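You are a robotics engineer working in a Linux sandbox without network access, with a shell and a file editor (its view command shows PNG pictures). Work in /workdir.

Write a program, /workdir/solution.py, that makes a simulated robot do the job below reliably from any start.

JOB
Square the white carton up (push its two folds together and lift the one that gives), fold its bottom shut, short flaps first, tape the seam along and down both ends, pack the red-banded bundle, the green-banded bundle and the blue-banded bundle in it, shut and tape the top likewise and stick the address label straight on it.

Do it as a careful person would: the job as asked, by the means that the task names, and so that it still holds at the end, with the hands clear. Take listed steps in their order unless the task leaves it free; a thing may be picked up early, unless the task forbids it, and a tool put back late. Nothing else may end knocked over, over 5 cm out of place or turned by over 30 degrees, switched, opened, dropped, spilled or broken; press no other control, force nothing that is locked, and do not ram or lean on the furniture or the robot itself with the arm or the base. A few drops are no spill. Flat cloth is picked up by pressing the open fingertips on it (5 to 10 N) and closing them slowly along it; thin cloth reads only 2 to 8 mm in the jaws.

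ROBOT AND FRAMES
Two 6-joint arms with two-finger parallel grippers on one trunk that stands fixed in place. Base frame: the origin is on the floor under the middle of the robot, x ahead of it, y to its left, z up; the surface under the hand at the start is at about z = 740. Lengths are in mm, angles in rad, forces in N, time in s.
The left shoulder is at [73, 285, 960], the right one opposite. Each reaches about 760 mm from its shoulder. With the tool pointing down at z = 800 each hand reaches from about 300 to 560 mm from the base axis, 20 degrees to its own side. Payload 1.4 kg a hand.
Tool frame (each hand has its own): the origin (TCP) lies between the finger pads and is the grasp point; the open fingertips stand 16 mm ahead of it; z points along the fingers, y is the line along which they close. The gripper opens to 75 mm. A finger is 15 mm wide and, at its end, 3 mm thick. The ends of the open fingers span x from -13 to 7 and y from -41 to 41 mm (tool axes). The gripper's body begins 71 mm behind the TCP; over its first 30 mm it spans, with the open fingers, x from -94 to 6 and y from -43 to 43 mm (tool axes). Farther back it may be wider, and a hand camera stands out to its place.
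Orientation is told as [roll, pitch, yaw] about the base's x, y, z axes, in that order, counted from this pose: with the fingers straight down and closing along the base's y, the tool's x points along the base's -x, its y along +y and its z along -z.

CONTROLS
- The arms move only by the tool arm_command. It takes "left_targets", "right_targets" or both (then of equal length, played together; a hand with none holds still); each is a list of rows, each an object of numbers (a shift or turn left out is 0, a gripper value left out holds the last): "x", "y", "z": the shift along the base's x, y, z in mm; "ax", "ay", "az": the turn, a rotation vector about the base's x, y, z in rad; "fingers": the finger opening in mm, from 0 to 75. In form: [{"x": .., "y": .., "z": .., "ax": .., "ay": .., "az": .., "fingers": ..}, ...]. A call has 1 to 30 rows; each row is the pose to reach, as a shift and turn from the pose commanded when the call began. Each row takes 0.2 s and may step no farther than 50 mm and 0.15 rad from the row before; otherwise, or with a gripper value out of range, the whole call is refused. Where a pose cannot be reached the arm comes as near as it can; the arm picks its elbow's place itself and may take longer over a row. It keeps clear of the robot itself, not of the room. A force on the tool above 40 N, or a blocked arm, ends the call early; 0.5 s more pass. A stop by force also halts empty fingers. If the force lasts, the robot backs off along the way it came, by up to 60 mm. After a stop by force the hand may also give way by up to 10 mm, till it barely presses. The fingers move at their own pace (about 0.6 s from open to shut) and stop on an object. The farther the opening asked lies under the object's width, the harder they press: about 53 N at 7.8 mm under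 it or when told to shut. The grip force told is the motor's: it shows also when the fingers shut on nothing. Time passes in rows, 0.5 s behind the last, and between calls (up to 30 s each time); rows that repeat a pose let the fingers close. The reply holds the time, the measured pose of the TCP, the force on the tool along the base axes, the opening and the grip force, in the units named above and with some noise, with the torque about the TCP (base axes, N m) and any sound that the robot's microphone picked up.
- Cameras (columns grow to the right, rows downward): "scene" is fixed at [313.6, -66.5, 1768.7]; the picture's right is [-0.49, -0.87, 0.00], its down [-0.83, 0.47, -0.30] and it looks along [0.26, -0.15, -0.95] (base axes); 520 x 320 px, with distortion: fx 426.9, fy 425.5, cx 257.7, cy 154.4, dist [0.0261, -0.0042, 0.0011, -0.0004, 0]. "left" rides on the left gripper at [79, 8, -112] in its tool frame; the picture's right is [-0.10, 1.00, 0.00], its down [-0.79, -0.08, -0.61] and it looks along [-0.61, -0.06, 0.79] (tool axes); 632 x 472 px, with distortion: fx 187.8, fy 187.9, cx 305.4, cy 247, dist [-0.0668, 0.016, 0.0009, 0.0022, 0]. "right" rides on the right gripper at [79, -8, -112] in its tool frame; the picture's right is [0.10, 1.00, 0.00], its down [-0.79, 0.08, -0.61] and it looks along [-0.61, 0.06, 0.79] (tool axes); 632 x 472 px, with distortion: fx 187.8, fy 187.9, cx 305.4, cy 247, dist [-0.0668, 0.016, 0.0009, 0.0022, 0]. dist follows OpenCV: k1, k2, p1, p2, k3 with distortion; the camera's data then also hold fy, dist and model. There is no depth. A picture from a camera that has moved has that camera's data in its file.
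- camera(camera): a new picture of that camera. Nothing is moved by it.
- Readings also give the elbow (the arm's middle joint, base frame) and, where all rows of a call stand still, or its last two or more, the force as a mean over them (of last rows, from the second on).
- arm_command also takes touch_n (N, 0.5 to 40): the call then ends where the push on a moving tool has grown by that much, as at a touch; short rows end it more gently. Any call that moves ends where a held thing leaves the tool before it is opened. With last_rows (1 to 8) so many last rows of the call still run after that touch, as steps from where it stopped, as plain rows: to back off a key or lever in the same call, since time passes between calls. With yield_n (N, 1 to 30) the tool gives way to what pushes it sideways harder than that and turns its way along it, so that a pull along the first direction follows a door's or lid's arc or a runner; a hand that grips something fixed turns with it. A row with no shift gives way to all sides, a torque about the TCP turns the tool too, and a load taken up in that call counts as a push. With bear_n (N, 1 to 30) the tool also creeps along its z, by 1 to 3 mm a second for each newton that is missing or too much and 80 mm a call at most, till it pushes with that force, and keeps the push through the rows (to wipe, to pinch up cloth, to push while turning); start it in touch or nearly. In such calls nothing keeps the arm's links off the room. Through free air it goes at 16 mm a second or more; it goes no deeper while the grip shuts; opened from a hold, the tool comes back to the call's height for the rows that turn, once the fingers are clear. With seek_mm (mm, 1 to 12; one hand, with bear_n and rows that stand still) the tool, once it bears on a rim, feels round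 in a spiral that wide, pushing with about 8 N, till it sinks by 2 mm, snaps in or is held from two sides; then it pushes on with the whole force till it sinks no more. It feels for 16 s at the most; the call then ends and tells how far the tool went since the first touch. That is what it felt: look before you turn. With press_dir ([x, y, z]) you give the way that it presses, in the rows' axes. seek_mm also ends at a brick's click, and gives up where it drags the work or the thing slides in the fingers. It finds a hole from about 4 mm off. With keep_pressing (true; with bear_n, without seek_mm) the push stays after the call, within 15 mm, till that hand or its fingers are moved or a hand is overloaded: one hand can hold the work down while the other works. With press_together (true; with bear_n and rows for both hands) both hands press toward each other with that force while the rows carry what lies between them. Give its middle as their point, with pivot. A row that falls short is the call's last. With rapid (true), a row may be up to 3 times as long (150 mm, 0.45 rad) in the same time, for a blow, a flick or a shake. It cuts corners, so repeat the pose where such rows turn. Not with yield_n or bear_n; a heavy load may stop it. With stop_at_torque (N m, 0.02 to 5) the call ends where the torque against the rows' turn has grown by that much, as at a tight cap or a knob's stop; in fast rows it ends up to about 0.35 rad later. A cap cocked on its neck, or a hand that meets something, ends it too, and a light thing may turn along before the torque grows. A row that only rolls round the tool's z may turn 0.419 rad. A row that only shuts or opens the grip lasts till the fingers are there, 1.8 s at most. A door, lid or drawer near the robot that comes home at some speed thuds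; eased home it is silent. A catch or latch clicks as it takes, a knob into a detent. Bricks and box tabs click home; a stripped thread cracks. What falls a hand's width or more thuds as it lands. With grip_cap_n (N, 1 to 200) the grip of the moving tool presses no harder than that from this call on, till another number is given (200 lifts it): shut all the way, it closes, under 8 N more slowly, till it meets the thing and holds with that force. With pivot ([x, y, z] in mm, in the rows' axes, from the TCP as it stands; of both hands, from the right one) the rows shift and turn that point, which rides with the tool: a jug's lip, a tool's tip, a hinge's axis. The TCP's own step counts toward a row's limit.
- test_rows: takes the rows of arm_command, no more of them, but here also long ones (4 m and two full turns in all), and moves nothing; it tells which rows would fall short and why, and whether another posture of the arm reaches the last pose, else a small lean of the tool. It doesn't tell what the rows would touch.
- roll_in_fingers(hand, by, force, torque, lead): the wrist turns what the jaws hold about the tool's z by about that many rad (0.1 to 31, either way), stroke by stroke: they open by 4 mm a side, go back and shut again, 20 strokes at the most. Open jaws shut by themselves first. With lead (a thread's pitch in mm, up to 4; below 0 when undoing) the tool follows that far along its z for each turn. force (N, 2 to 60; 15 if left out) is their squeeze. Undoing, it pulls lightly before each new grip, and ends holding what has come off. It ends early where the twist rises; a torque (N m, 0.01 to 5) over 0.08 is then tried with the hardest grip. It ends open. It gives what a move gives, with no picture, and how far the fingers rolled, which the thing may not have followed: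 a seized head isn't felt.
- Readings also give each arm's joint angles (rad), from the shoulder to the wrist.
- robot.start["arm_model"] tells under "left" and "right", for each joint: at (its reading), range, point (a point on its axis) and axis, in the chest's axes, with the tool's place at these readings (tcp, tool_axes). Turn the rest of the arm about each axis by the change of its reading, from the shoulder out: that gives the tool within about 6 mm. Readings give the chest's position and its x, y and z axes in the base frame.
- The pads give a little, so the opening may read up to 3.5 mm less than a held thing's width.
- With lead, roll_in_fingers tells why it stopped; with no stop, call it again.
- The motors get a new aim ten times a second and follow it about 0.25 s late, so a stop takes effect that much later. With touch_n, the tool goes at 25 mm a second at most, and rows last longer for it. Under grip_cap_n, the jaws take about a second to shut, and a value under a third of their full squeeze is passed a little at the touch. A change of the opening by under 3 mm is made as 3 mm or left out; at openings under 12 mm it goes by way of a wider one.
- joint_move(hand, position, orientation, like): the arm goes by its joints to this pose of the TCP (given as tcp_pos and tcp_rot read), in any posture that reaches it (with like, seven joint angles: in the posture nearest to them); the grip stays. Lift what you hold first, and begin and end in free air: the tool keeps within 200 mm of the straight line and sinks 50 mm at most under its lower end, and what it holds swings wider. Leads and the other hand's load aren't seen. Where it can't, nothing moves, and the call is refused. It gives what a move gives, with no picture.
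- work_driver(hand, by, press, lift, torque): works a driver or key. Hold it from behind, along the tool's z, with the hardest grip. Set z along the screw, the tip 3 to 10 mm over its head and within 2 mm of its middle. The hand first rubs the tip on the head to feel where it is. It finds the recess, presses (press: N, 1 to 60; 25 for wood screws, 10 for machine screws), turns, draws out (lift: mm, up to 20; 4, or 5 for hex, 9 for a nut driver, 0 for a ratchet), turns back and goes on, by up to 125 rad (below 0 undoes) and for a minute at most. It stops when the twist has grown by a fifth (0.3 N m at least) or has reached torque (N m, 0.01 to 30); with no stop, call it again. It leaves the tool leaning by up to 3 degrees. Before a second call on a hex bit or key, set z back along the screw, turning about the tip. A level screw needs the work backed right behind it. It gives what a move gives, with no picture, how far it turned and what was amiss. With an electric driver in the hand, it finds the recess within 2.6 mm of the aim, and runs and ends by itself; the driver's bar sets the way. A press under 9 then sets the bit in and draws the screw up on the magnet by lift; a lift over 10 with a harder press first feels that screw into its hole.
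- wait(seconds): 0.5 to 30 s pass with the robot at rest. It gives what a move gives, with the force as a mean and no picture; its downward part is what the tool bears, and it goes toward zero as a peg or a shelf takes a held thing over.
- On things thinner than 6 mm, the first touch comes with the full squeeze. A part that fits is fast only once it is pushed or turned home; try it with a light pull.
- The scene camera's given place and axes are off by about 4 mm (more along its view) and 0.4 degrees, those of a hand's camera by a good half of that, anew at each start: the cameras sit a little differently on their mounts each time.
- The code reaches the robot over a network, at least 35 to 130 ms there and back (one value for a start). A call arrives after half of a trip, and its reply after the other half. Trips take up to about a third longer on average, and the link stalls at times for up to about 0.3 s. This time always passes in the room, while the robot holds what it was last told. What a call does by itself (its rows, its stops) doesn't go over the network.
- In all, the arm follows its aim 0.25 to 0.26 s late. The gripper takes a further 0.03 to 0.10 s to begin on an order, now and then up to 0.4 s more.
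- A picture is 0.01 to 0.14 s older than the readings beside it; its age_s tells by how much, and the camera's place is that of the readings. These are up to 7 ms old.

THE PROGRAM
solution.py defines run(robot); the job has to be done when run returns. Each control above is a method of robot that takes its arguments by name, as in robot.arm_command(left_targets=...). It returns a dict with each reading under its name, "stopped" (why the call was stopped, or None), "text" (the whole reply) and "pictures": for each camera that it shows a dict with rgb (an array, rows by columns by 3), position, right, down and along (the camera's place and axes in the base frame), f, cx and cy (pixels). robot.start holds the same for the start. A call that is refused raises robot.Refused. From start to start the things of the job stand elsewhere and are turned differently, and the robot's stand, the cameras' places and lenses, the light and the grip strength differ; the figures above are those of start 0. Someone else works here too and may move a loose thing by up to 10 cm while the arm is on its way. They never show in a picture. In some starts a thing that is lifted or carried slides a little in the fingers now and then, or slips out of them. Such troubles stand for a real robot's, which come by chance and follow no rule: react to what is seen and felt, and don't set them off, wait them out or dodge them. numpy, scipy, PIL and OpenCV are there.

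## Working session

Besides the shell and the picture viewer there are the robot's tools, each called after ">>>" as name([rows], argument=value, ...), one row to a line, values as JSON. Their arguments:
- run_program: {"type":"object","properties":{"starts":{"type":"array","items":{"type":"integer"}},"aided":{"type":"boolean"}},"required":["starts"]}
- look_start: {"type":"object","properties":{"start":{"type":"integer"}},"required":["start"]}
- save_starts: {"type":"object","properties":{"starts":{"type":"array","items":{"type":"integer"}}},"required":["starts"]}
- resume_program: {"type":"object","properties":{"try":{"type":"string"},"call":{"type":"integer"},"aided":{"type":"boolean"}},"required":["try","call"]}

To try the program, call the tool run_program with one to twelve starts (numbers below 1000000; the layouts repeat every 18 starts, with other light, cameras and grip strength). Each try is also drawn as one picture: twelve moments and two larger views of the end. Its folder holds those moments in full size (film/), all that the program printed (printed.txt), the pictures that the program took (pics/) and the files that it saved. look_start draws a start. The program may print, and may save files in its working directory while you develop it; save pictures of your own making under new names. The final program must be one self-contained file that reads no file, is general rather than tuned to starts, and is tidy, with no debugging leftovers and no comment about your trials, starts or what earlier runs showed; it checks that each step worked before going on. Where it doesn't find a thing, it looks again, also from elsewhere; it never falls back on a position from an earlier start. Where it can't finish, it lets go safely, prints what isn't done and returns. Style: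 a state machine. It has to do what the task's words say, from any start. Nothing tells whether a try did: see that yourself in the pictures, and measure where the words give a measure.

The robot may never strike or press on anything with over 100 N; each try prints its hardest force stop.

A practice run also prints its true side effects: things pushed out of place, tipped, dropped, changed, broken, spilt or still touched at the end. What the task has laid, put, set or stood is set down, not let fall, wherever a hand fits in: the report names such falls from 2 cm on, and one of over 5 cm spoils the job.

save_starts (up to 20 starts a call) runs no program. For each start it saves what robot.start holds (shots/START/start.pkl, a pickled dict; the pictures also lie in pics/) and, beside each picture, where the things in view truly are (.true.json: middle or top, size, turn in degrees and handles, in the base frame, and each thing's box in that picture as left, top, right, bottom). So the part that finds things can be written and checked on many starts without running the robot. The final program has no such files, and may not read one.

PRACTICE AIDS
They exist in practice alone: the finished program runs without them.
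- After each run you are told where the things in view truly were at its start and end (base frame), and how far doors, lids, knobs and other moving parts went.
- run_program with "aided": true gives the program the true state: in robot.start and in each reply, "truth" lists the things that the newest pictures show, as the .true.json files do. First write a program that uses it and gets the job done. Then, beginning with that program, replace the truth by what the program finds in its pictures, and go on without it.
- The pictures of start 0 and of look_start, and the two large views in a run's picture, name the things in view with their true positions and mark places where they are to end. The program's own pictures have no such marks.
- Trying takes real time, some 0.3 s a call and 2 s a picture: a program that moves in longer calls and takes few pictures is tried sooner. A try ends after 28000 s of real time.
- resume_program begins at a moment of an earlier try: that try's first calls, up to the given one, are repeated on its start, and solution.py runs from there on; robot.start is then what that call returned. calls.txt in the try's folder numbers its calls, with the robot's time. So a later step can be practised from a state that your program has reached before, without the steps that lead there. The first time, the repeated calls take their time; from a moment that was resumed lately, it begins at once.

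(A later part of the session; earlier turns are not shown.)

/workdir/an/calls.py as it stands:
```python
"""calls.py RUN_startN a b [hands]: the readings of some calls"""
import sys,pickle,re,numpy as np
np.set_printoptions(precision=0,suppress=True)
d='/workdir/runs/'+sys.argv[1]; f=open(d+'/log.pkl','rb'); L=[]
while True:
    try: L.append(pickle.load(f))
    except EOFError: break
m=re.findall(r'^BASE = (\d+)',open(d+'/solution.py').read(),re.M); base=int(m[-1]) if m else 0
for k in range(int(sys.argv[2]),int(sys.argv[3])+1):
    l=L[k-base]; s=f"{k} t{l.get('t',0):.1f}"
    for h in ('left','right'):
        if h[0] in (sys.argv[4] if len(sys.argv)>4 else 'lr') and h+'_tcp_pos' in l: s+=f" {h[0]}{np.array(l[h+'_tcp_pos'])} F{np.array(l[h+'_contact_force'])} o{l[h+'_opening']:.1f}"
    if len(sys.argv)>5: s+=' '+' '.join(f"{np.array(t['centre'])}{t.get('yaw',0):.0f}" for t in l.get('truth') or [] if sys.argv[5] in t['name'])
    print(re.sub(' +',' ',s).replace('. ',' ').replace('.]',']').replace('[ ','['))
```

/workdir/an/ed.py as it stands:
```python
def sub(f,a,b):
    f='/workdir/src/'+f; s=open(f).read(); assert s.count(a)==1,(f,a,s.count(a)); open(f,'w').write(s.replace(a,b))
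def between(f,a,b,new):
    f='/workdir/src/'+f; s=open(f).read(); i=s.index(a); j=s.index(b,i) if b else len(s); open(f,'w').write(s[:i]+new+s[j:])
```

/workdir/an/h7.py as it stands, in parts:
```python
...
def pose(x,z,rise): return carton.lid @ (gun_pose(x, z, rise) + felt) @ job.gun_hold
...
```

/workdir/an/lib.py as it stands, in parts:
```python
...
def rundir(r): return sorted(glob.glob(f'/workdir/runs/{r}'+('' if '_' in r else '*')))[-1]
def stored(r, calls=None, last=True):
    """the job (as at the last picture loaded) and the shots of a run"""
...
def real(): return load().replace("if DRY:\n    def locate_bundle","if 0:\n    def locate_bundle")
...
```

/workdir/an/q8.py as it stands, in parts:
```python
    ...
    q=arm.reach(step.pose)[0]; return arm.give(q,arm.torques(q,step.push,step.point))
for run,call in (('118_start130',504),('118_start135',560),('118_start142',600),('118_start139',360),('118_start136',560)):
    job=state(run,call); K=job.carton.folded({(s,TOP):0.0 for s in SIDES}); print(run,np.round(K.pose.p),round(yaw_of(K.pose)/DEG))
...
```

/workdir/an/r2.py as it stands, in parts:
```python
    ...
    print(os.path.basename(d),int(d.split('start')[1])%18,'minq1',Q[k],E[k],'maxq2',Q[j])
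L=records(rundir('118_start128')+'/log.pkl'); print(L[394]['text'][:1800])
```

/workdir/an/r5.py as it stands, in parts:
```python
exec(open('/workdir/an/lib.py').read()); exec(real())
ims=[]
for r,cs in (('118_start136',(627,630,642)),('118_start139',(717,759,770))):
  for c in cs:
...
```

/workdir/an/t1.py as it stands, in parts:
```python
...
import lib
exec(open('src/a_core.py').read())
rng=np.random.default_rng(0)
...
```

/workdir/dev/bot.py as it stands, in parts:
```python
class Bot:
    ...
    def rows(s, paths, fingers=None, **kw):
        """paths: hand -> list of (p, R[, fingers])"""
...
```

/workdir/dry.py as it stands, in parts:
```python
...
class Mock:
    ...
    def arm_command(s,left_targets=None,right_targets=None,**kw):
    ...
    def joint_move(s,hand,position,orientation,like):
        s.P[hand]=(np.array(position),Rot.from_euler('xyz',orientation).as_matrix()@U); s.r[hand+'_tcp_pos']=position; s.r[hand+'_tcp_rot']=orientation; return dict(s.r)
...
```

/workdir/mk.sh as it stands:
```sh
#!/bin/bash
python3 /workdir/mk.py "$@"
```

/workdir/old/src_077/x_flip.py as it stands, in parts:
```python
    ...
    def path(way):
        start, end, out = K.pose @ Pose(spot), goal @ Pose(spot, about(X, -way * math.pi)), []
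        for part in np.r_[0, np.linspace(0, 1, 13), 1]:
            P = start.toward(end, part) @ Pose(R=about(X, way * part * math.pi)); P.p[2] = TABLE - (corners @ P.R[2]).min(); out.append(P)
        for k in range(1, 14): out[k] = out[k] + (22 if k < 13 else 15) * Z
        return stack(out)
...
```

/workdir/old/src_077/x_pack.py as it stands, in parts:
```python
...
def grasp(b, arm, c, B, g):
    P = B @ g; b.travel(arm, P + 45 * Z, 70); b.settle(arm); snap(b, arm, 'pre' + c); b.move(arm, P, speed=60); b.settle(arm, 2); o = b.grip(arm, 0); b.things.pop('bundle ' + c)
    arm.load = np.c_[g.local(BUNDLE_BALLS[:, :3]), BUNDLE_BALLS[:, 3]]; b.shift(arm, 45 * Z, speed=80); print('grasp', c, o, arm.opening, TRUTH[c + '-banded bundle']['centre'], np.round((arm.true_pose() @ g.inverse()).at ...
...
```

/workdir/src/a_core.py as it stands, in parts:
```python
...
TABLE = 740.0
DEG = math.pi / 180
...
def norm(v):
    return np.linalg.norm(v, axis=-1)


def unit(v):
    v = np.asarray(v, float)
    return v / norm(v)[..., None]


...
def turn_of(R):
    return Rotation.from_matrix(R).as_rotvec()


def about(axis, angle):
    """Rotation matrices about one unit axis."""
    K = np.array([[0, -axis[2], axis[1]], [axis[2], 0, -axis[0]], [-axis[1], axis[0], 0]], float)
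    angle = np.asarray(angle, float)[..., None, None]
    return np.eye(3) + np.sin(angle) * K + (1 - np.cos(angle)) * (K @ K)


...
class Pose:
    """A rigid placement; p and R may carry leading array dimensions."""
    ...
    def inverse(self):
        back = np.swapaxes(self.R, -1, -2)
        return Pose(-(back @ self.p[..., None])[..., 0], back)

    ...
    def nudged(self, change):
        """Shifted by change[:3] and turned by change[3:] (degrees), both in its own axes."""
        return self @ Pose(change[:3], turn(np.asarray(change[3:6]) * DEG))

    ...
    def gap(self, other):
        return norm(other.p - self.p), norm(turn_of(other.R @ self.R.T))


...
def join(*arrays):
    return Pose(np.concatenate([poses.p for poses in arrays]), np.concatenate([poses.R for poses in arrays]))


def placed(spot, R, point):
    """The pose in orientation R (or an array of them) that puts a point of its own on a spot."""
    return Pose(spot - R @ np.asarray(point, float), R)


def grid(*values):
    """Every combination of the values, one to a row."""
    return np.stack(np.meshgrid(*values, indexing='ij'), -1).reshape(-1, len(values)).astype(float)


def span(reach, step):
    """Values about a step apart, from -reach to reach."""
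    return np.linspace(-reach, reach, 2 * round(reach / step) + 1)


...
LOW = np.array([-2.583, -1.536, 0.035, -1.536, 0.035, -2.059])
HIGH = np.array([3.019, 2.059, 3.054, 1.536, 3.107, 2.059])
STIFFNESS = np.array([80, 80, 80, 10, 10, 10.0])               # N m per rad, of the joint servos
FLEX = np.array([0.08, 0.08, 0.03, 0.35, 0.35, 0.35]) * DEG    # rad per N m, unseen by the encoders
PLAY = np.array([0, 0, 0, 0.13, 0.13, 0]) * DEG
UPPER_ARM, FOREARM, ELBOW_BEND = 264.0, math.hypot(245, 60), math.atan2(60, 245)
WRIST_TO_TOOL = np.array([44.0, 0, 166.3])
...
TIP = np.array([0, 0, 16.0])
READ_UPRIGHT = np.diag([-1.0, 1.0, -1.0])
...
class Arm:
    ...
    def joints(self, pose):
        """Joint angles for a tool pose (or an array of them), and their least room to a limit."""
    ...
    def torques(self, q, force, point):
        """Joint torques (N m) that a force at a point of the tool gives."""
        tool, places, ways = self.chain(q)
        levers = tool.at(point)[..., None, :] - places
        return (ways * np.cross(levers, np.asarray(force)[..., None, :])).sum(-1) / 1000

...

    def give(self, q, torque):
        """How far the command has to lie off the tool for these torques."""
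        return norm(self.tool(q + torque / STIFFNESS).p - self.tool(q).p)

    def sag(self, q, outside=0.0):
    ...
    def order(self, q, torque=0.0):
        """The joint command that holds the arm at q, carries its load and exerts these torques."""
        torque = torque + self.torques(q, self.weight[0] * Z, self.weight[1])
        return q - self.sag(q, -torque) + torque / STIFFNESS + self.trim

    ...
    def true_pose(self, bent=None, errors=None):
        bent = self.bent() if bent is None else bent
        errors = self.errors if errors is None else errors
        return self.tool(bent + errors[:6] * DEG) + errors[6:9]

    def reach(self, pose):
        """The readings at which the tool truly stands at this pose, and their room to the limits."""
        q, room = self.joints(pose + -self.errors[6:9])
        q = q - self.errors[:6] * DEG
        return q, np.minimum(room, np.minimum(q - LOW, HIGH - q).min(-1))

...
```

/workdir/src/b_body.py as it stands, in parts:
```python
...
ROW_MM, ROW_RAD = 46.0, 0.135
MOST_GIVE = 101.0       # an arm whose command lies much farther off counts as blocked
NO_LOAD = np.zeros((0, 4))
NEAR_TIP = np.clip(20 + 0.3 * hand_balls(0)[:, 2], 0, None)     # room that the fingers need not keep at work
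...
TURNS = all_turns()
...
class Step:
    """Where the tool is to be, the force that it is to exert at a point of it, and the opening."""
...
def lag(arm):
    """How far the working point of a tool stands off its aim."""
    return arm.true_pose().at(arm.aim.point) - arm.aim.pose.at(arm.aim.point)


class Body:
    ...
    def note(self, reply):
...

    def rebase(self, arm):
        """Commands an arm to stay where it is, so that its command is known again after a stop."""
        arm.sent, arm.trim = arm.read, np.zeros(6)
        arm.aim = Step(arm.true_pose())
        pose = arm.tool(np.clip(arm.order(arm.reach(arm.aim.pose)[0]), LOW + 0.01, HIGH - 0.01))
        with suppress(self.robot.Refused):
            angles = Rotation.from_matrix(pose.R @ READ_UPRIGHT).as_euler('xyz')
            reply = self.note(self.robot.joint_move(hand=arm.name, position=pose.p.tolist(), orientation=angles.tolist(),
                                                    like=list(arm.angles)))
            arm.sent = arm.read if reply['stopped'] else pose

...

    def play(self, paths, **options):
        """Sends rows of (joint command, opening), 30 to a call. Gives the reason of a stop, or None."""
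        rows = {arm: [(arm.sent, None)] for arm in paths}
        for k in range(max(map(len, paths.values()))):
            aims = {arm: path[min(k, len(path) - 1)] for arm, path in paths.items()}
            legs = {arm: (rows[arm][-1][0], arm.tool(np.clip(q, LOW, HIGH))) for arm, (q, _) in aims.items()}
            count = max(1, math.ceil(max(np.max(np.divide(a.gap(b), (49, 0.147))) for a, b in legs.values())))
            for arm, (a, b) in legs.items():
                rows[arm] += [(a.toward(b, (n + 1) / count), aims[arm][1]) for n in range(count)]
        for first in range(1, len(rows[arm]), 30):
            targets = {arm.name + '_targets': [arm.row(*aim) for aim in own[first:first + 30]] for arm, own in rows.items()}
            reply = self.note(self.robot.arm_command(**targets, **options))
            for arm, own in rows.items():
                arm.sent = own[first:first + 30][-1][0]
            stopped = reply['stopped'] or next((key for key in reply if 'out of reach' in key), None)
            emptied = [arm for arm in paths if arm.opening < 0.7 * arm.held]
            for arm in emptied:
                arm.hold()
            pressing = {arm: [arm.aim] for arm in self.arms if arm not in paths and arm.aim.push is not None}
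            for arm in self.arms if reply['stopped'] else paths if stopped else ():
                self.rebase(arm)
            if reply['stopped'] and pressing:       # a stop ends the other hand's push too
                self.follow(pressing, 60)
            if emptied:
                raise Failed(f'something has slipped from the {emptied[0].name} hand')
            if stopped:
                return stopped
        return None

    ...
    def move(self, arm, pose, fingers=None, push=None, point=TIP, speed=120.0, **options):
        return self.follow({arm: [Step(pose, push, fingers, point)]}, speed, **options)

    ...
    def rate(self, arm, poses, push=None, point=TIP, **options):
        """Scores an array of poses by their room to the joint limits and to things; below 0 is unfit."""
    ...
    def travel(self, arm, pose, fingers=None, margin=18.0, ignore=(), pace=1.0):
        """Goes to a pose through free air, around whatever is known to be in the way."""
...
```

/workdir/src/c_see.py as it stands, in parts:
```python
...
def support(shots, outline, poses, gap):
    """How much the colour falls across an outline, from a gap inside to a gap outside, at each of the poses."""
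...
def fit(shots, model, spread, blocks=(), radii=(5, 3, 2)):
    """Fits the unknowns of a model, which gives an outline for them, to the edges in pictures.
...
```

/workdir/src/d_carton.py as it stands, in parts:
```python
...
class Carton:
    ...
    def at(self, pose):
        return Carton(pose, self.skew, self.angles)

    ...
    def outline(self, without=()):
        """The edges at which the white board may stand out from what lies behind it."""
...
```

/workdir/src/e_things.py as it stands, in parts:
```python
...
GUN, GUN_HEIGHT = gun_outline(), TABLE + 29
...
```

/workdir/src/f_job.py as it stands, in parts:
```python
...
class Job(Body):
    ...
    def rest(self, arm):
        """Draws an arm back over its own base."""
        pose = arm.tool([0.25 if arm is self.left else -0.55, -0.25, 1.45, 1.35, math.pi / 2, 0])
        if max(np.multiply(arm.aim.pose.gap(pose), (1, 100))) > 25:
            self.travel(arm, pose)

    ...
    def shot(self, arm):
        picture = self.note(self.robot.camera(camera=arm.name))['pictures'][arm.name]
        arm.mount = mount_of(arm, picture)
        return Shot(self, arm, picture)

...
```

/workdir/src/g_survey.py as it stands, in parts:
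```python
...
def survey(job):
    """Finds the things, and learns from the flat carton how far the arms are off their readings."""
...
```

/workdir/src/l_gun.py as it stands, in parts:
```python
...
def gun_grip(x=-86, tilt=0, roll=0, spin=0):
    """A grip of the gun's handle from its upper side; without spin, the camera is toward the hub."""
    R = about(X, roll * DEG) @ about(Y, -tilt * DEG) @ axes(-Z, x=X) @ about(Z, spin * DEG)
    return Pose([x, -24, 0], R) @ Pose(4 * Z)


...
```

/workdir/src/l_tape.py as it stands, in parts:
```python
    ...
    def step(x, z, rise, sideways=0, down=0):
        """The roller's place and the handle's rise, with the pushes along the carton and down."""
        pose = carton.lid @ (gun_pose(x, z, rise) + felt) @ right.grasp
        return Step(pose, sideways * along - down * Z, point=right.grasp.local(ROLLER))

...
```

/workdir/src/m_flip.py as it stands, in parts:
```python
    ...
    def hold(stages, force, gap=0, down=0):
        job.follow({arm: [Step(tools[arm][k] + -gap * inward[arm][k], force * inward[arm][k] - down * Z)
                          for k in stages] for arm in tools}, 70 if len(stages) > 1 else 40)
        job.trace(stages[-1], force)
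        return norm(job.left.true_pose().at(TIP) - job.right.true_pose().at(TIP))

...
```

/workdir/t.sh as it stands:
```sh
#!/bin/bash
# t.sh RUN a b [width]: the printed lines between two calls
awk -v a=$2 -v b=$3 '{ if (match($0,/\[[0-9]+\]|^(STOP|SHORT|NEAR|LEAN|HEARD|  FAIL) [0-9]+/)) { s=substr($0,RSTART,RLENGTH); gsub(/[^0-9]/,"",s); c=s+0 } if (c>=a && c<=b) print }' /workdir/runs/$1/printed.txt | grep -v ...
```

View /workdir/v/a.png

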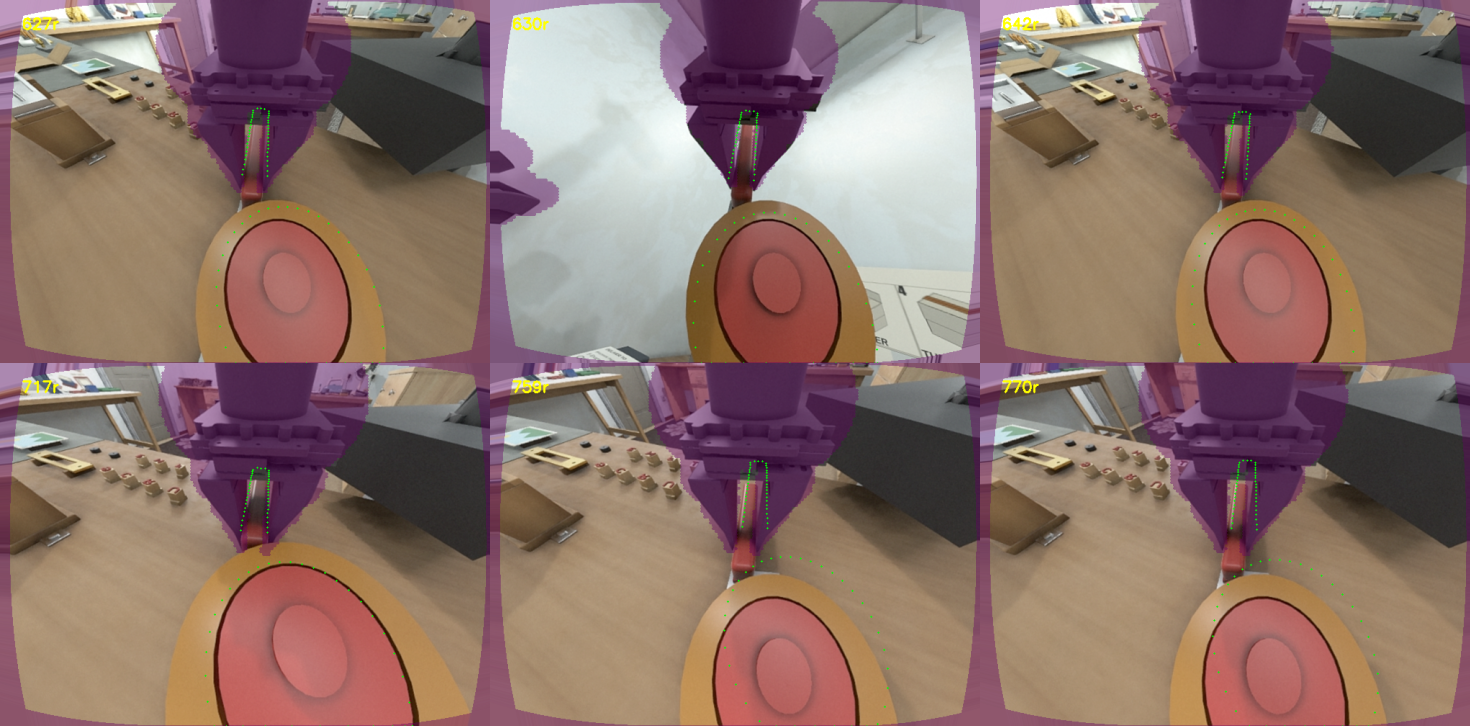

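```bash
cd /workdir && cat > an/r6.py <<'E'
exec(open('/workdir/an/lib.py').read()); exec(real())
import time
def wide(shot, outline, hold, doubt):
    tool, own = shot.arm.true_pose(), outline.at(hold.inverse())
    changes, found = grid(span(36, 3), [0], span(24, 3), span(4 * doubt, 4)), []
    slips = Pose(changes[:, :3], about(Y, changes[:, 3] * DEG))
    scores = support([shot], own, tool @ slips, 2.5) * (1 - norm(changes) / 150)
    for slip in [slips[k] for k in np.argsort(-scores)[:3]] + [Pose()]:
        x, d, part = fit([shot], lambda x: own.at(tool @ slip.nudged(x)), (4, 0.7, 2 * doubt+4, 0.2, doubt, 0.4), radii=(8, 5, 3, 2))
        found.append((part - norm(slip.nudged(x).p) / 200, hold @ slip.nudged(x).inverse(),d))
    part, seen,d = max(found, key=lambda one: one[0])
    return f"{part:.2f} {np.round(seen.p,1)} tilt {np.round(turn_of(seen.R@gun_grip().R.T)/DEG,1)} d{d[4]:.1f}"
for r,cs in (('118_start136',(627,630,794)),('118_start139',(717,759,357,360)),('118_start128',(377,393)),('118_start142',None)):
  if cs is None: cs=[int(x) for x in re.findall(r'\[(\d+)\] hold',open(rundir(r)+'/printed.txt').read())][:5]
  for c in cs:
    job,S=stored(r,[c]); s=S[0]; a=job.right
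    print(r,c,np.round(a.grasp.p,1),np.round(turn_of(a.grasp.R@gun_grip().R.T)/DEG,1),'|',wide(s,GUN,a.grasp,0.3),'|',wide(s,GUN,a.grasp,6))
E
sed -i '1a import re' an/r6.py; python3 an/r6.py; python3 an/calls.py 118_start136 621 630 r;  python3 an/calls.py 118_start139 752 766 r
```

```text
118_start136 627 [-88.2 -24.   -4. ] [0. 3. 0.] | 0.68 [-88.7 -23.5  17.4] tilt [ 0.   1.7 -0.4] d0.3 | 0.64 [-88.8 -23.6  16.3] tilt [ 0.   1.  -0.4] d1.1
118_start136 630 [-88.2 -24.   -4. ] [0. 3. 0.] | 0.70 [-82.9 -26.4  20.7] tilt [ 0.   2.1 -0.7] d0.2 | 0.64 [-82.9 -26.   12.4] tilt [-0.  -4.1 -0.9] d1.0
118_start136 794 [-90.  -24.   -3.5] [  46.6   -0.  -173.9] | 0.08 [-81.5 -24.  -13.9] tilt [  44.8   -0.  -174.2] d0.3 | 0.28 [-80.4 -24.   -7.7] tilt [-51.8  -0.  172.4] d0.8
118_start139 717 [-80.2 -24.   -4. ] [0. 3. 0.] | 0.81 [-80.4 -25.8  -3.9] tilt [ 0.   1.6 -0.8] d0.3 | 0.78 [-79.6 -25.7  -8.4] tilt [ 0.  -1.6 -0.8] d1.3
118_start139 759 [-80.8 -25.1 -10.5] [-0.   0.8 -0.5] | 0.06 [-98.1 -24.8 -14.1] tilt [-0.  -0.4 -0.1] d0.3 | 0.18 [-100.4  -22.8   14.5] tilt [-0.1 -0.3 -0. ] d0.3
118_start139 357 [-80.2 -24.   -4. ] [0. 3. 0.] | 0.66 [-80.9 -25.   -3.1] tilt [ 0.   1.7 -0.5] d0.3 | 0.76 [-80.2 -25.   -5.7] tilt [ 0.  -0.4 -0.5] d0.7
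118_start139 360 [-79.8 -25.   -6.8] [ 0.   1.5 -0.4] | 0.82 [-79.6 -26.2 -10.9] tilt [ 0.1  0.5 -1. ] d0.3 | 0.77 [-80.  -26.8  -4.7] tilt [ 0.1  4.5 -0.9] d0.6
118_start128 377 [-80.2 -24.   -4. ] [0. 3. 0.] | 0.62 [-81.7 -25.3  -4.1] tilt [ 0.   1.6 -0.6] d0.3 | 0.71 [-81.1 -25.3  -7.7] tilt [ 0.  -1.  -0.6] d0.9
118_start128 393 [-80.4 -26.   -5. ] [-0.   3.2 -0.9] | 0.84 [-77.8 -26.8  -7.3] tilt [-0.   2.  -1.2] d0.3 | 0.87 [-77.8 -26.8  -7.3] tilt [-0.   2.  -1.3] d0.9
118_start142 358 [-87.7 -24.   -4. ] [ 0. -4.  0.] | 0.87 [-87.9 -24.5  -4.6] tilt [ 0.  -4.  -0.2] d0.3 | 0.91 [-88.1 -24.5  -4.2] tilt [ 0.1 -3.7 -0.2] d1.3
118_start142 361 [-87.5 -25.   -7.1] [ 0.  -5.1 -0.5] | 0.99 [-89.5 -24.7  -9.4] tilt [ 0.  -6.2 -0.3] d0.3 | 0.94 [-90.1 -24.7  -6.7] tilt [ 0.  -4.6 -0.3] d1.3
118_start142 400 [-87.4 -25.4  -9.5] [ 0.1 -6.5 -0.7] | 0.75 [-86.7 -23.4 -10.7] tilt [ 0.  -7.6  0.3] d0.3 | 0.70 [-87.2 -23.4  -9.2] tilt [ 0.1 -6.6  0.3] d1.5
118_start142 479 [-35.   0.  30.] [  12.6   -0.  -179.6] | 0.13 [-35.   -0.2  30.4] tilt [-12.5   0.  179.5] d0.3 | 0.18 [-45.3  -0.3  13.1] tilt [-38.3   0.  175.8] d0.7
118_start142 500 [32.  0. 30.] [ 15.7   0.  179.3] | 0.00 [32.  0. 30.] tilt [ 15.7   0.  179.3] d0.3 | 0.00 [32.  0. 30.] tilt [ 15.7   0.  179.3] d6.0
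621 t0.0
622 t1180.6 r[118 -592 806] F[-1 -0 -0] o50.4
623 t1181.4 r[118 -592 803] F[1 1 1] o50.4
624 t1182.6 r[118 -595 770] F[-0 -0 1] o50.4
625 t1183.8 r[117 -594 770] F[0 2 1] o21.8
626 t1185.2 r[126 -599 796] F[0 -1 0] o21.8
627 t0.0
628 t1192.4 r[420 -476 1019] F[1 -1 -3] o21.6
629 t1195.0 r[437 -374 1019] F[-0 0 -2] o21.6
630 t0.0
752 t1422.5 r[432 75 820] F[-0 0 -3] o21.8
753 t1425.1 r[432 75 820] F[0 -0 -4] o21.8
754 t1430.1 r[433 74 820] F[-0 0 -4] o21.8
755 t1436.7 r[431 46 952] F[-0 -2 -4] o21.8
756 t1438.2 r[439 84 956] F[-2 -3 -2] o21.8
757 t1446.5 r[446 -668 1207] F[2 -0 -5] o21.8
758 t1452.9 r[57 -612 794] F[0 -2 -0] o21.7
759 t0.0
760 t1453.7 r[58 -612 794] F[-1 1 9] o21.7
761 t1454.5 r[55 -611 792] F[0 3 18] o21.7
762 t1455.2 r[56 -611 792] F[-3 3 23] o21.7
763 t1456.2 r[56 -609 788] F[-5 8 34] o21.7
764 t1457.3 r[56 -609 793] F[0 -0 5] o21.7
765 t1458.0 r[56 -610 793] F[-1 0 5] o21.7
766 t1458.8 r[58 -610 794] F[0 -1 -3] o21.7
```

```bash
cd /workdir && cat src/e4.py mk.py && cat > src/e6.py <<'E'
def main(job):
    survey(job)
    L, R = job.arms
    job.rest(R)
    spot = job.flat.p * [1, 1, 0] + (TABLE + 45) * Z
    turns = TURNS[TURNS[:, 2, 2] < -0.3]
    poses = join(*(placed(spot + d, turns, TIP) for d in ([60, 60, 0], [100, 120, 0], [30, 120, 0])))
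    poses = poses[job.rate(L, poses, opening=0, ignore=('carton', 'bundle')) > 0.6]
    poses = poses[L.reach(poses + -150 * Z)[1] > 0.03]
    q = L.reach(poses)[0]
    give = L.give(q, L.torques(q, -Z, TIP))
    print(len(give), np.percentile(give, [0, 50, 100]))
    for k, modes in ((give.argmax(), ({}, dict(yield_n=30), dict(touch_n=40), dict(rapid=True), dict(stop_at_torque=5))), (np.argsort(give)[len(give) // 2], ({}, dict(yield_n=30))), (give.argmin(), ({},))):
        for mode in modes:
            try:
                job.travel(L, poses[k], 0)
                z0, depth, last = L.sent.p[2], 0, None
                for n in range(22):
                    size = 12 if n < 3 else 3
                    r = job.note(job.robot.arm_command(left_targets=[dict(z=-size), dict(z=-2 * size), dict(z=-2 * size)], **mode))
                    depth += 2 * size
                    if r['stopped']:
                        break
                    L.sent = L.sent + -2 * size * Z
                    last = (depth, round(L.sent.gap(L.read)[0]), round(L.sent.gap(L.true_pose())[0]), round(L.sent.gap(L.read)[1], 2), np.round(L.force))
                print('give', round(give[k], 1), mode, 'last ok', last, 'stop', (r['stopped'] or '')[:70], [x for x in r if 'reach' in x or 'way' in x])
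                job.rebase(L)
                job.move(L, L.true_pose() + 50 * Z)
            except Exception as e:
                print('E', mode, e)
    job.rest(L)
    state = take_gun
    while state is take_gun:
        state = state(job)
    a = np.array([-0.09, -0.73, 2.75, -0.6, 1.56, -0.05])
    P = R.true_pose(a) + [30, -40, 0]
    for mode in ({}, dict(yield_n=30), dict(touch_n=40), dict(rapid=True), dict(stop_at_torque=5), {}):
        try:
            with suppress(Failed):
                job.travel(R, P, pace=0.7)
            for by in (20 * Y, -20 * Y, 20 * Z, -20 * Z):
                job.move(R, P + by, speed=30, **mode)
                print(mode, round(R.sent.gap(R.read)[0]), round(R.sent.gap(R.true_pose())[0]), np.round(lag(R)), np.round(R.force))
        except Exception as e:
            print('E', mode, str(e)[:80])
E
./mk.sh e6.py
```

```text
MOST_FAILS = 4
traced('sight_carton', lambda r, job, s, *a, **k: f'{s.call}{s.arm.name[0]} {r and kdiff(r, true_box(s.truth))}')
traced('find_carton', lambda r, job, *a, **k: kdiff(r, true_box(now(job))))
def true_gun(T): return true_pose_of('red tape gun', T) @ Pose([31.4, 6.2, 29])
traced('locate', lambda r, shots, o, *a, **k: f"{shots[0].call} {r[1]:.2f} " + (f"{off(r[0], true_gun(shots[0].truth))} z{r[0].p[2] - GUN_HEIGHT:.0f}" if o is GUN and 'red tape gun' in shots[0].truth else
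       f"{off(r[0], true_pose_of('address label', shots[0].truth), 180)} z{r[0].p[2] - shots[0].truth['address label']['centre'][2]:.0f}" if o is LABEL and 'address label' in shots[0].truth else ''))
def main(job):
    work(job, globals()[FIRST] if STATE else survey)
UNTIL = ()
if DRY:
    def check_tape(job): job.seams += 1; return return_gun if job.carton.taped else turn_over
"""mk.py [eN.py|final] [RUN CALL]: builds solution.py, with the state of an earlier run at a call"""
import sys,glob,pickle,zlib,base64,py_compile,os
os.chdir('/workdir/src'); a=sys.argv[1:]
files=sorted(glob.glob('[a-w]_*.py'))
if a[0]!='final': files+=['dbg.py']+sorted(glob.glob('x_*.py'))+[a[0]]
s=''.join(open(f).read() for f in files)
if len(a)>1:
    d=sorted(glob.glob(f'/workdir/runs/{a[1]}'+('' if '_' in a[1] else '*')))[-1]; n=int(a[2]); best=None; s+=f'\nBASE = {n}\n'
    f=open(d+'/state.pkl','rb')
    while True:
        try: k,tag,v=pickle.load(f)
        except EOFError: break
        if k<=n and tag!='end': best=(k,tag,v)
    print('state of call',best[:2]); s+=f'FIRST = {best[1]!r}\n'; s+=f'STATE = {base64.b64encode(zlib.compress(best[2]))!r}\n'
open('../solution.py','w').write(s); py_compile.compile('../solution.py',doraise=True)
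```

>>> run_program(starts=[2], aided=true)

```text
start 2: the program ran to its end; ended at 462 s after 317 calls; force stops 2, the hardest at 40 N; side effects: order gun is still touched; picture: runs/119_start2/film.png
truly, at the start (base frame, mm): red-banded bundle middle [573.0, 25.0, 757.0], turned 38.0 degrees; white carton inside top [370.0, -274.0, 818.0], turned -159.0 degrees; green-banded bundle middle [546.0, -172.0, 757.0], turned -129.0 degrees; blue-banded bundle middle [599.0, -282.0, 757.0], turned 128.0 degrees; address label middle [667.0, -33.0, 815.0], turned -127.0 degrees; white carton back bottom flap middle [214.0, -285.0, 751.0], turned to 0.0 degrees (shut 90.0, open 0.0); white carton back wall middle [245.0, -368.0, 751.0], turned to 178.0 degrees (shut 90.0, open 0.0); white carton front bottom flap middle [354.0, -232.0, 742.0], turned to 0.0 degrees (shut 90.0, open 0.0); white carton left bottom flap middle [388.0, -224.0, 748.0], turned to 0.0 degrees (shut 90.0, open 0.0); white carton left wall middle [418.0, -303.0, 748.0], turned to 2.0 degrees (shut 90.0, open 0.0); white carton right bottom flap middle [182.0, -301.0, 744.0], turned to -0.0 degrees (shut 90.0, open 0.0); white carton back top flap middle [277.0, -451.0, 751.0], turned to 0.0 degrees (shut 90.0, open 0.0); white carton front top flap middle [417.0, -399.0, 742.0], turned to 0.0 degrees (shut 90.0, open 0.0); white carton left top flap middle [448.0, -383.0, 748.0], turned to 0.0 degrees (shut 90.0, open 0.0); white carton right top flap middle [242.0, -460.0, 744.0], turned to -0.0 degrees (shut 90.0, open 0.0); red tape gun middle [200.0, -585.0, 769.0], turned -48.0 degrees
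truly, at the end (base frame, mm): red-banded bundle middle [573.0, 25.0, 757.0], turned 38.0 degrees; white carton inside top [398.0, -349.0, 819.0], turned -177.0 degrees; green-banded bundle middle [546.0, -172.0, 757.0], turned -129.0 degrees; blue-banded bundle middle [599.0, -282.0, 757.0], turned 128.0 degrees; address label middle [667.0, -33.0, 815.0], turned -127.0 degrees; red tape gun middle [428.0, -368.0, 977.0], turned -167.0 degrees; white carton left wall middle [436.0, -392.0, 748.0], turned to 2.0 degrees (shut 90.0, open 0.0); white carton left bottom flap middle [432.0, -307.0, 748.0], turned to 0.4 degrees (shut 90.0, open 0.0); white carton front bottom flap middle [396.0, -305.0, 742.0], turned to -0.0 degrees (shut 90.0, open 0.0); white carton left top flap middle [440.0, -477.0, 748.0], turned to 0.0 degrees (shut 90.0, open 0.0); white carton front top flap middle [405.0, -482.0, 742.0], turned to 0.0 degrees (shut 90.0, open 0.0); white carton back wall middle [251.0, -401.0, 751.0], turned to 178.0 degrees (shut 90.0, open 0.0); white carton back bottom flap middle [247.0, -312.0, 751.0], turned to 0.4 degrees (shut 90.0, open 0.0); carton leaflet middle [679.0, -506.0, 873.0], turned -136.0 degrees; white carton back top flap middle [255.0, -490.0, 751.0], turned to 0.5 degrees (shut 90.0, open 0.0); white carton right top flap middle [220.0, -487.0, 744.0], turned to -0.0 degrees (shut 90.0, open 0.0)
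truly, parts that move: white carton back bottom flap turns from 90 (shut) to 0 (open) degrees: 0 at the start, 0 to 0.4 on the way, 0.4 at the end; white carton back wall turns from 90 (shut) to 0 (open) degrees: 178 at the start, 178 to 178 on the way, 178 at the end; white carton front bottom flap turns from 90 (shut) to 0 (open) degrees: 0 at the start, 0 to 0 on the way, -0 at the end; white carton left bottom flap turns from 90 (shut) to 0 (open) degrees: 0 at the start, 0 to 0.4 on the way, 0.4 at the end; white carton left wall turns from 90 (shut) to 0 (open) degrees: 2 at the start, 2 to 2 on the way, 2 at the end; white carton right bottom flap turns from 90 (shut) to 0 (open) degrees: -0 at the start, -0 to -0 on the way, -0 at the end; white carton back top flap turns from 90 (shut) to 0 (open) degrees: 0 at the start, 0 to 0.5 on the way, 0.5 at the end; white carton front top flap turns from 90 (shut) to 0 (open) degrees: 0 at the start, 0 to 0 on the way, 0 at the end
```

```bash
cd /workdir && grep -v "^ *$" runs/119_start2/printed.txt | sed 's/; the commanded pose is now.*//; s/stopped in //' | cut -c1-200 | tail -60
```

```text
237 [ 6.96 10.4  13.42]
STOP 85 row 3 (left hand): the arm was blocked (hand on something outside)
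give 13.4 {} last ok (138, 134, 134, np.float64(0.35), array([-4.,  8., 16.])) stop row 3 (left hand): the arm was blocked (hand on something o []
STOP 102 row 3 (left hand): the arm was blocked (hand on something outside)
give 13.4 {'yield_n': 30} last ok (132, 127, 126, np.float64(0.33), array([-4.,  8., 16.])) stop row 3 (left hand): the arm was blocked (hand on something o []
STOP 120 row 3 (left hand): the arm was blocked (hand on something outside)
give 13.4 {'touch_n': 40} last ok (138, 134, 134, np.float64(0.35), array([-5., 10., 17.])) stop row 3 (left hand): the arm was blocked (hand on something o []
STOP 137 row 3 (left hand): the arm was blocked (hand on something outside)
give 13.4 {'rapid': True} last ok (132, 127, 127, np.float64(0.33), array([-4.,  8., 16.])) stop row 3 (left hand): the arm was blocked (hand on something o []
STOP 155 row 3 (left hand): the arm was blocked (hand on something outside)
give 13.4 {'stop_at_torque': 5} last ok (138, 134, 134, np.float64(0.35), array([-4.,  9., 16.])) stop row 3 (left hand): the arm was blocked (hand on something o []
STOP 180 row 3 (left hand): the arm was blocked (hand on something outside)
give 10.4 {} last ok (180, 161, 163, np.float64(0.44), array([-6., 12., 22.])) stop row 3 (left hand): the arm was blocked (hand on something o []
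STOP 185 row 3 (left hand): the force on the tool passed its limit at 40 N (the readings are from after the stop)
give 10.4 {'yield_n': 30} last ok (24, 2, 17, np.float64(0.0), array([-1.,  1.,  1.])) stop row 3 (left hand): the force on the tool passed its limit a []
STOP 206 row 3 (left hand): the force on the tool passed its limit at 40 N (the readings are from after the stop)
give 7.0 {} last ok (156, 108, 110, np.float64(0.14), array([-1., 15., 32.])) stop row 3 (left hand): the force on the tool passed its limit a []
   [211] move gun 0.64 [-92.  30.   0. 180.] | [ 325. -398.  747.] yaw -177 [ 0. -1. -0.] th 2 L0 R-0 F0 B0 | l-2,-1,2 r-1,-0,-1
   [218] hold [-91.22 -24.08  -4.23] [-0.04 -0.1   0.11] | [ 325. -398.  746.] yaw -177 [-0. -1. -0.] th 2 L0 R-0 F0 B0 | l-2,-0,2 r-0,1,0
   [220] hold [-91.55 -23.84  -4.45] [-0.05 -0.09  0.11] | [ 325. -398.  746.] yaw -177 [-0. -1. -0.] th 2 L0 R-0 F0 B0 | l-2,-0,2 r1,1,-0
   [236] hold [-90.78 -25.57  -4.21] [-0.   -1.12 -0.64] | [ 326. -397.  747.] yaw -177 [ 0. -1. -0.] th 2 L0 R-0 F0 B0 | l-2,-0,1 r-1,3,-1
STOP 238 row 8 (right hand): the arm was blocked
STOP 242 row 6 (right hand): the arm was blocked
STOP 245 row 5 (right hand): the arm was blocked
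STOP 249 row 4 (right hand): the arm was blocked
E {} a move was cut short: row 4 (right hand): the arm was blocked; the co
STOP 252 row 4 (right hand): the arm was blocked
STOP 256 row 4 (right hand): the arm was blocked
STOP 260 row 4 (right hand): the arm was blocked
STOP 263 row 3 (right hand): the arm was blocked
STOP 266 row 13 (right hand): the arm was blocked
E {'yield_n': 30} a move was cut short: row 13 (right hand): the arm was blocked; the c
STOP 269 row 4 (right hand): the arm was blocked
STOP 273 row 6 (right hand): the arm was blocked
STOP 276 row 4 (right hand): the arm was blocked
STOP 279 row 9 (right hand): the arm was blocked
{'touch_n': 40} 40 75 [-0.  0.  4.] [ 0. -1. -4.]
STOP 284 row 7 (right hand): the arm was blocked
{'touch_n': 40} 42 76 [-0. -0. -1.] [-2.  1. -5.]
STOP 287 row 12 (right hand): the arm was blocked
{'touch_n': 40} 42 76 [ 0. -0. -1.] [ 0. -1. -1.]
STOP 290 row 5 (right hand): the arm was blocked
{'touch_n': 40} 40 74 [ 0. -0.  1.] [-0.  1. -2.]
{'rapid': True} 42 77 [ 1. -1.  2.] [ 2.  0. -7.]
STOP 295 row 7 (right hand): the arm was blocked
E {'rapid': True} a move was cut short: row 7 (right hand): the arm was blocked; the co
{'stop_at_torque': 5} 42 77 [1. 0. 2.] [ 1. -2. -6.]
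STOP 300 row 7 (right hand): the arm was blocked
E {'stop_at_torque': 5} a move was cut short: row 7 (right hand): the arm was blocked; the co
STOP 303 row 4 (right hand): the arm was blocked
STOP 307 row 4 (right hand): the arm was blocked
STOP 311 row 4 (right hand): the arm was blocked
STOP 315 row 10 (right hand): the arm was blocked
E {} a move was cut short: row 10 (right hand): the arm was blocked; the c
end 317
```

```bash
cd /workdir && ./t.sh 118_start138 560 640 150 | sed 's/| \[[^]]*\] yaw/|/' | cut -c1-120; echo; ./t.sh 118_start135 570 625 150 | grep -v LEAN | sed 's/| \[[^]]*\] yaw/|/' | cut -c1-120; cat an/q8.py
```

```text
 [565] 3 0.0 | -80 th 87 L89 R94 F0 B-1 | l1,-0,-1 r3,-0,-6
 [573] 3 0.0 | -80 th 87 L91 R94 F26 B-1 | l-4,-1,-4 r2,-1,-7
 [575] 5 -1.0 | -80 th 87 L97 R97 F41 B-1 | l2,-6,5 r2,-2,-11
 FAIL 579 Failed a flap does not give at: fold_long:2211 < bear:2133
fold_long: a flap does not give
[583] -> review_flaps t=1075 real=1439
 find_carton (-6 -6 1 y-0.3 s-0 2 7 73 91)
[591] -> line_up t=0 real=1480
 find_carton (-5 -7 1 y-0.6 s-0 2 7 73 91)
 [599] line up 0.61 0.83 [ 506. -152. 793.48] -80 | -81 th 87 L72 R88 F17 B-1 | l0,0,-1 r1,2,-1
[599] -> fold_short t=0 real=1509
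[599] -> fold_long t=0 real=1509
 [608] 3 0.0 | -83 th 87 L88 R88 F17 B0 | l-1,-1,-8 r1,2,-1
STOP 626 row 7 (left hand): the arm was blocked (hand on something outside); 
 FAIL 629 Stopped a move was cut short: row 7 (left hand): the arm was blocked (hand on something outside);  at: fold_lo
end 629

 [572] 3 0.0 | -79 th 92 L99 R90 F0 B-1 | l-0,0,-3 r0,1,-13
 [579] 3 0.0 | -79 th 92 L98 R90 F23 B-1 | l-3,-4,-4 r-0,1,-13
 [581] 5 -1.0 | -79 th 92 L104 R91 F44 B-1 | l0,-4,1 r0,-0,-16
STOP 584 row 2 (left hand): the arm was blocked (hand on something outside); 
 FAIL 587 Stopped a move was cut short: row 2 (left hand): the arm was blocked (hand on something outside);  at: fold_lo
fold_long: a move was cut short: row 2 (left hand): the arm was blocked (hand on something outside); 
[591] -> review_flaps t=1081 real=1424
 find_carton (-9 -3 1 y-0.5 s-0 -9 -1 -18 3)
[597] -> line_up t=0 real=1452
 find_carton (-9 -6 1 y-0.4 s-0 -8 -1 -17 4)
 [601] line up 0.54 0.95 [ 492. -140. 793.48] -84 | -84 th 92 L88 R74 F18 B-2 | l1,-0,-1 r-0,0,-2
[601] -> fold_short t=0 real=1471
[601] -> fold_long t=0 real=1471
 [609] 3 0.0 | -84 th 92 L104 R106 F18 B-1 | l1,-0,-1 r10,-5,-17
 [617] 3 0.0 | -84 th 92 L105 R106 F42 B-1 | l-5,-7,-18 r10,-5,-17
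 [619] 5 -1.0 | -84 th 92 L107 R107 F47 B-2 | l1,-16,-0 r11,1,-20
 [624] 3 -1.0 | -85 th 92 L90 R90 F90 B-1 | l-3,-4,-5 r-0,1,-1
exec(open('/workdir/an/n7.py').read())
def strain(arm,step):
    q=arm.reach(step.pose)[0]; return arm.give(q,arm.torques(q,step.push,step.point))
for run,call in (('118_start130',504),('118_start135',560),('118_start142',600),('118_start139',360),('118_start136',560)):
    job=state(run,call); K=job.carton.folded({(s,TOP):0.0 for s in SIDES}); print(run,np.round(K.pose.p),round(yaw_of(K.pose)/DEG))
    for side,arm in (('left',job.left),('right',job.right)):
        options=grid(span(30, 10), span(45, 15), span(25, 25))
        poses = stack([stack([step.pose for step in short_stroke(K, side, *one)[1::2]]) for one in options])
        score = np.minimum(job.rate(arm, poses, opening=0, ignore=('arm', 'carton')), hand_room(K, poses, 0, ('carton ' + side,)) / 15).min(1)
        chosen = options[(score - np.abs(options) @ [1 / 200, 1 / 300, 1 / 300]).argmax()]
        G=np.array([max(strain(arm,s) for s in short_stroke(K,side,*o)[4::2]) for o in options]); ok=score>0.3
        k=np.where(ok,G,999).argmin()
        print('  ',side,chosen,round(score.max(),2),[round(strain(arm,s)) for s in short_stroke(K,side,*chosen)[2:]],'best',options[k],round(G[k]),round(score[k],2))
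    for side in LONG: print('  ',side,[round(strain(job.left,s)) for s in long_stroke(K,side)[2:]])
```

```bash
cd /workdir && cat an/ed.py && cat > /tmp/p1.py <<'E'
import sys; sys.path.insert(0,'/workdir/an')
from ed import *
sub('a_core.py','''    def give(self, q, torque):
        """How far the command has to lie off the tool for these torques."""
        return norm(self.tool(q + torque / STIFFNESS).p - self.tool(q).p)
''','''    def give(self, q, force, point):
        """How the command has to lie off the tool for a force at one of its points."""
        return self.tool(q + self.torques(q, force, point) * (1 / STIFFNESS + FLEX)).p - self.tool(q).p

    def strain(self, q, force, point):
        """The part of the slack that a force uses up."""
        return (norm(self.give(q, force, point)) - SLACK_PER_N * norm(force)) / SLACK
''')
sub('a_core.py','''UPPER_ARM, FOREARM, ELBOW''','''SLACK, SLACK_PER_N = 56.0, 4.0                                 # an arm farther off its command counts as blocked
UPPER_ARM, FOREARM, ELBOW''')
sub('b_body.py','''MOST_GIVE = 101.0       # an arm whose command lies much farther off counts as blocked
''','')
between('b_body.py','    def rebase(self, arm):','    def play(self','''    def by_joints(self, arm, pose):
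        """Commands a pose close to the present one by the arm's joints. Tells whether it was taken."""
        angles = Rotation.from_matrix(pose.R @ READ_UPRIGHT).as_euler('xyz')
        with suppress(self.robot.Refused):
            reply = self.note(self.robot.joint_move(hand=arm.name, position=pose.p.tolist(), orientation=angles.tolist(),
                                                    like=list(arm.angles)))
            arm.sent = arm.read if reply['stopped'] else pose
        return arm.sent is pose

    def rebase(self, arm):
        """Commands an arm to stay where it is, so that its command is known again after a stop."""
        arm.sent, arm.trim = arm.read, np.zeros(6)
        arm.aim = Step(arm.true_pose())
        self.by_joints(arm, arm.tool(np.clip(arm.order(arm.reach(arm.aim.pose)[0]), LOW + 0.01, HIGH - 0.01)))

    def command(self, arm, step):
        """The joint command that brings about a step, with as much of its push as the slack allows."""
        q = arm.reach(step.pose)[0]
        if not np.any(step.push):
            return arm.order(q)
        behind = np.clip(-lag(arm) @ unit(arm.aim.push), 0, 15) if np.any(arm.aim.push) else 0
        used = (arm.tool(arm.order(q)).p - step.pose.p) @ unit(arm.give(q, step.push, step.point)) + behind / 2
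        strain = arm.strain(q, step.push, step.point) / max(1 - used / SLACK, 0.3)
        return arm.order(q, arm.torques(q, step.push / (1 if arm.held else max(strain, 1)), step.point))

''')
sub('b_body.py','''        for first in range(1, len(rows[arm]), 30):
''','''        if arm.held and not np.any(arm.aim.push) and norm(rows[arm][-1][0].p - arm.aim.pose.p) > SLACK + 11:
            while len(rows[arm]) > 1 and self.by_joints(arm, rows[arm][1][0]):      # rows would end as blocked
                del rows[arm][0]
        for first in range(1, len(rows[arm]), 30):
''')
E
python3 /tmp/p1.py; grep -n "MOST_GIVE\|\.give(" src/[a-w]_*.py; cat an/q3.py
```

```text
def sub(f,a,b):
    f='/workdir/src/'+f; s=open(f).read(); assert s.count(a)==1,(f,a,s.count(a)); open(f,'w').write(s.replace(a,b))
def between(f,a,b,new):
    f='/workdir/src/'+f; s=open(f).read(); i=s.index(a); j=s.index(b,i) if b else len(s); open(f,'w').write(s[:i]+new+s[j:])
src/a_core.py:295:        return (norm(self.give(q, force, point)) - SLACK_PER_N * norm(force)) / SLACK
src/b_body.py:99:        used = (arm.tool(arm.order(q)).p - step.pose.p) @ unit(arm.give(q, step.push, step.point)) + behind / 2
src/l_tape.py:96:        strain = left.give(q, torque) / MOST_GIVE
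exec(open('/workdir/an/n7.py').read())
# top view of the work-place constraints
def plot(job,title):
    im=np.full((520,520,3),255,np.uint8); px=lambda p:(int((200-p[1])*0.65),int((850-p[0])*0.65))
    def poly(P,c,w=1): cv2.polylines(im,[np.array([px(p) for p in P])],True,c,w)
    poly(job.table.at(np.array([[0,0,0],[900,0,0],[900,900,0],[0,900,0]])),(120,120,120))
    for n,t in job.things.items():
        if n.startswith('carton'): continue
        pts=t.pose.at(grid((-1,1),(-1,1),(-1,1))*t.half)[:,:2]; h=cv2.convexHull(pts.astype(np.float32))[:,0]
        poly(h,(0,0,255) if 'gun' in n else (200,0,0))
    poly([(163,-432),(163,432),(0,432),(0,-432)],(0,0,0))
    out=[]
    for h,c in ((ON_FLAPS,(0,160,0)),(ON_BOTTOM,(200,0,200))):
        W=work_place(job,h); s=work_scores(job,stack([W]))[0]; out.append(f'{W.p[0]:.0f},{W.p[1]:.0f},{yaw_of(W)/DEG:.0f}:{s:.2f}')
        poly(W.at(np.array([[-113,-78,0],[113,-78,0],[113,78,0],[-113,78,0]])),c,2)
    cv2.putText(im,title+' '+' '.join(out),(4,16),0,0.5,(0,0,0),1); print(title,*out); return im
if __name__=='x' and sys.argv[0].endswith('q3.py'):
  ims=[]
  for n,(r,s) in first_states('place_flat','11[2467]*').items():
    job=job_of(s); ims.append(plot(job,str(n)))
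  sheet(ims,6,0.62)
```

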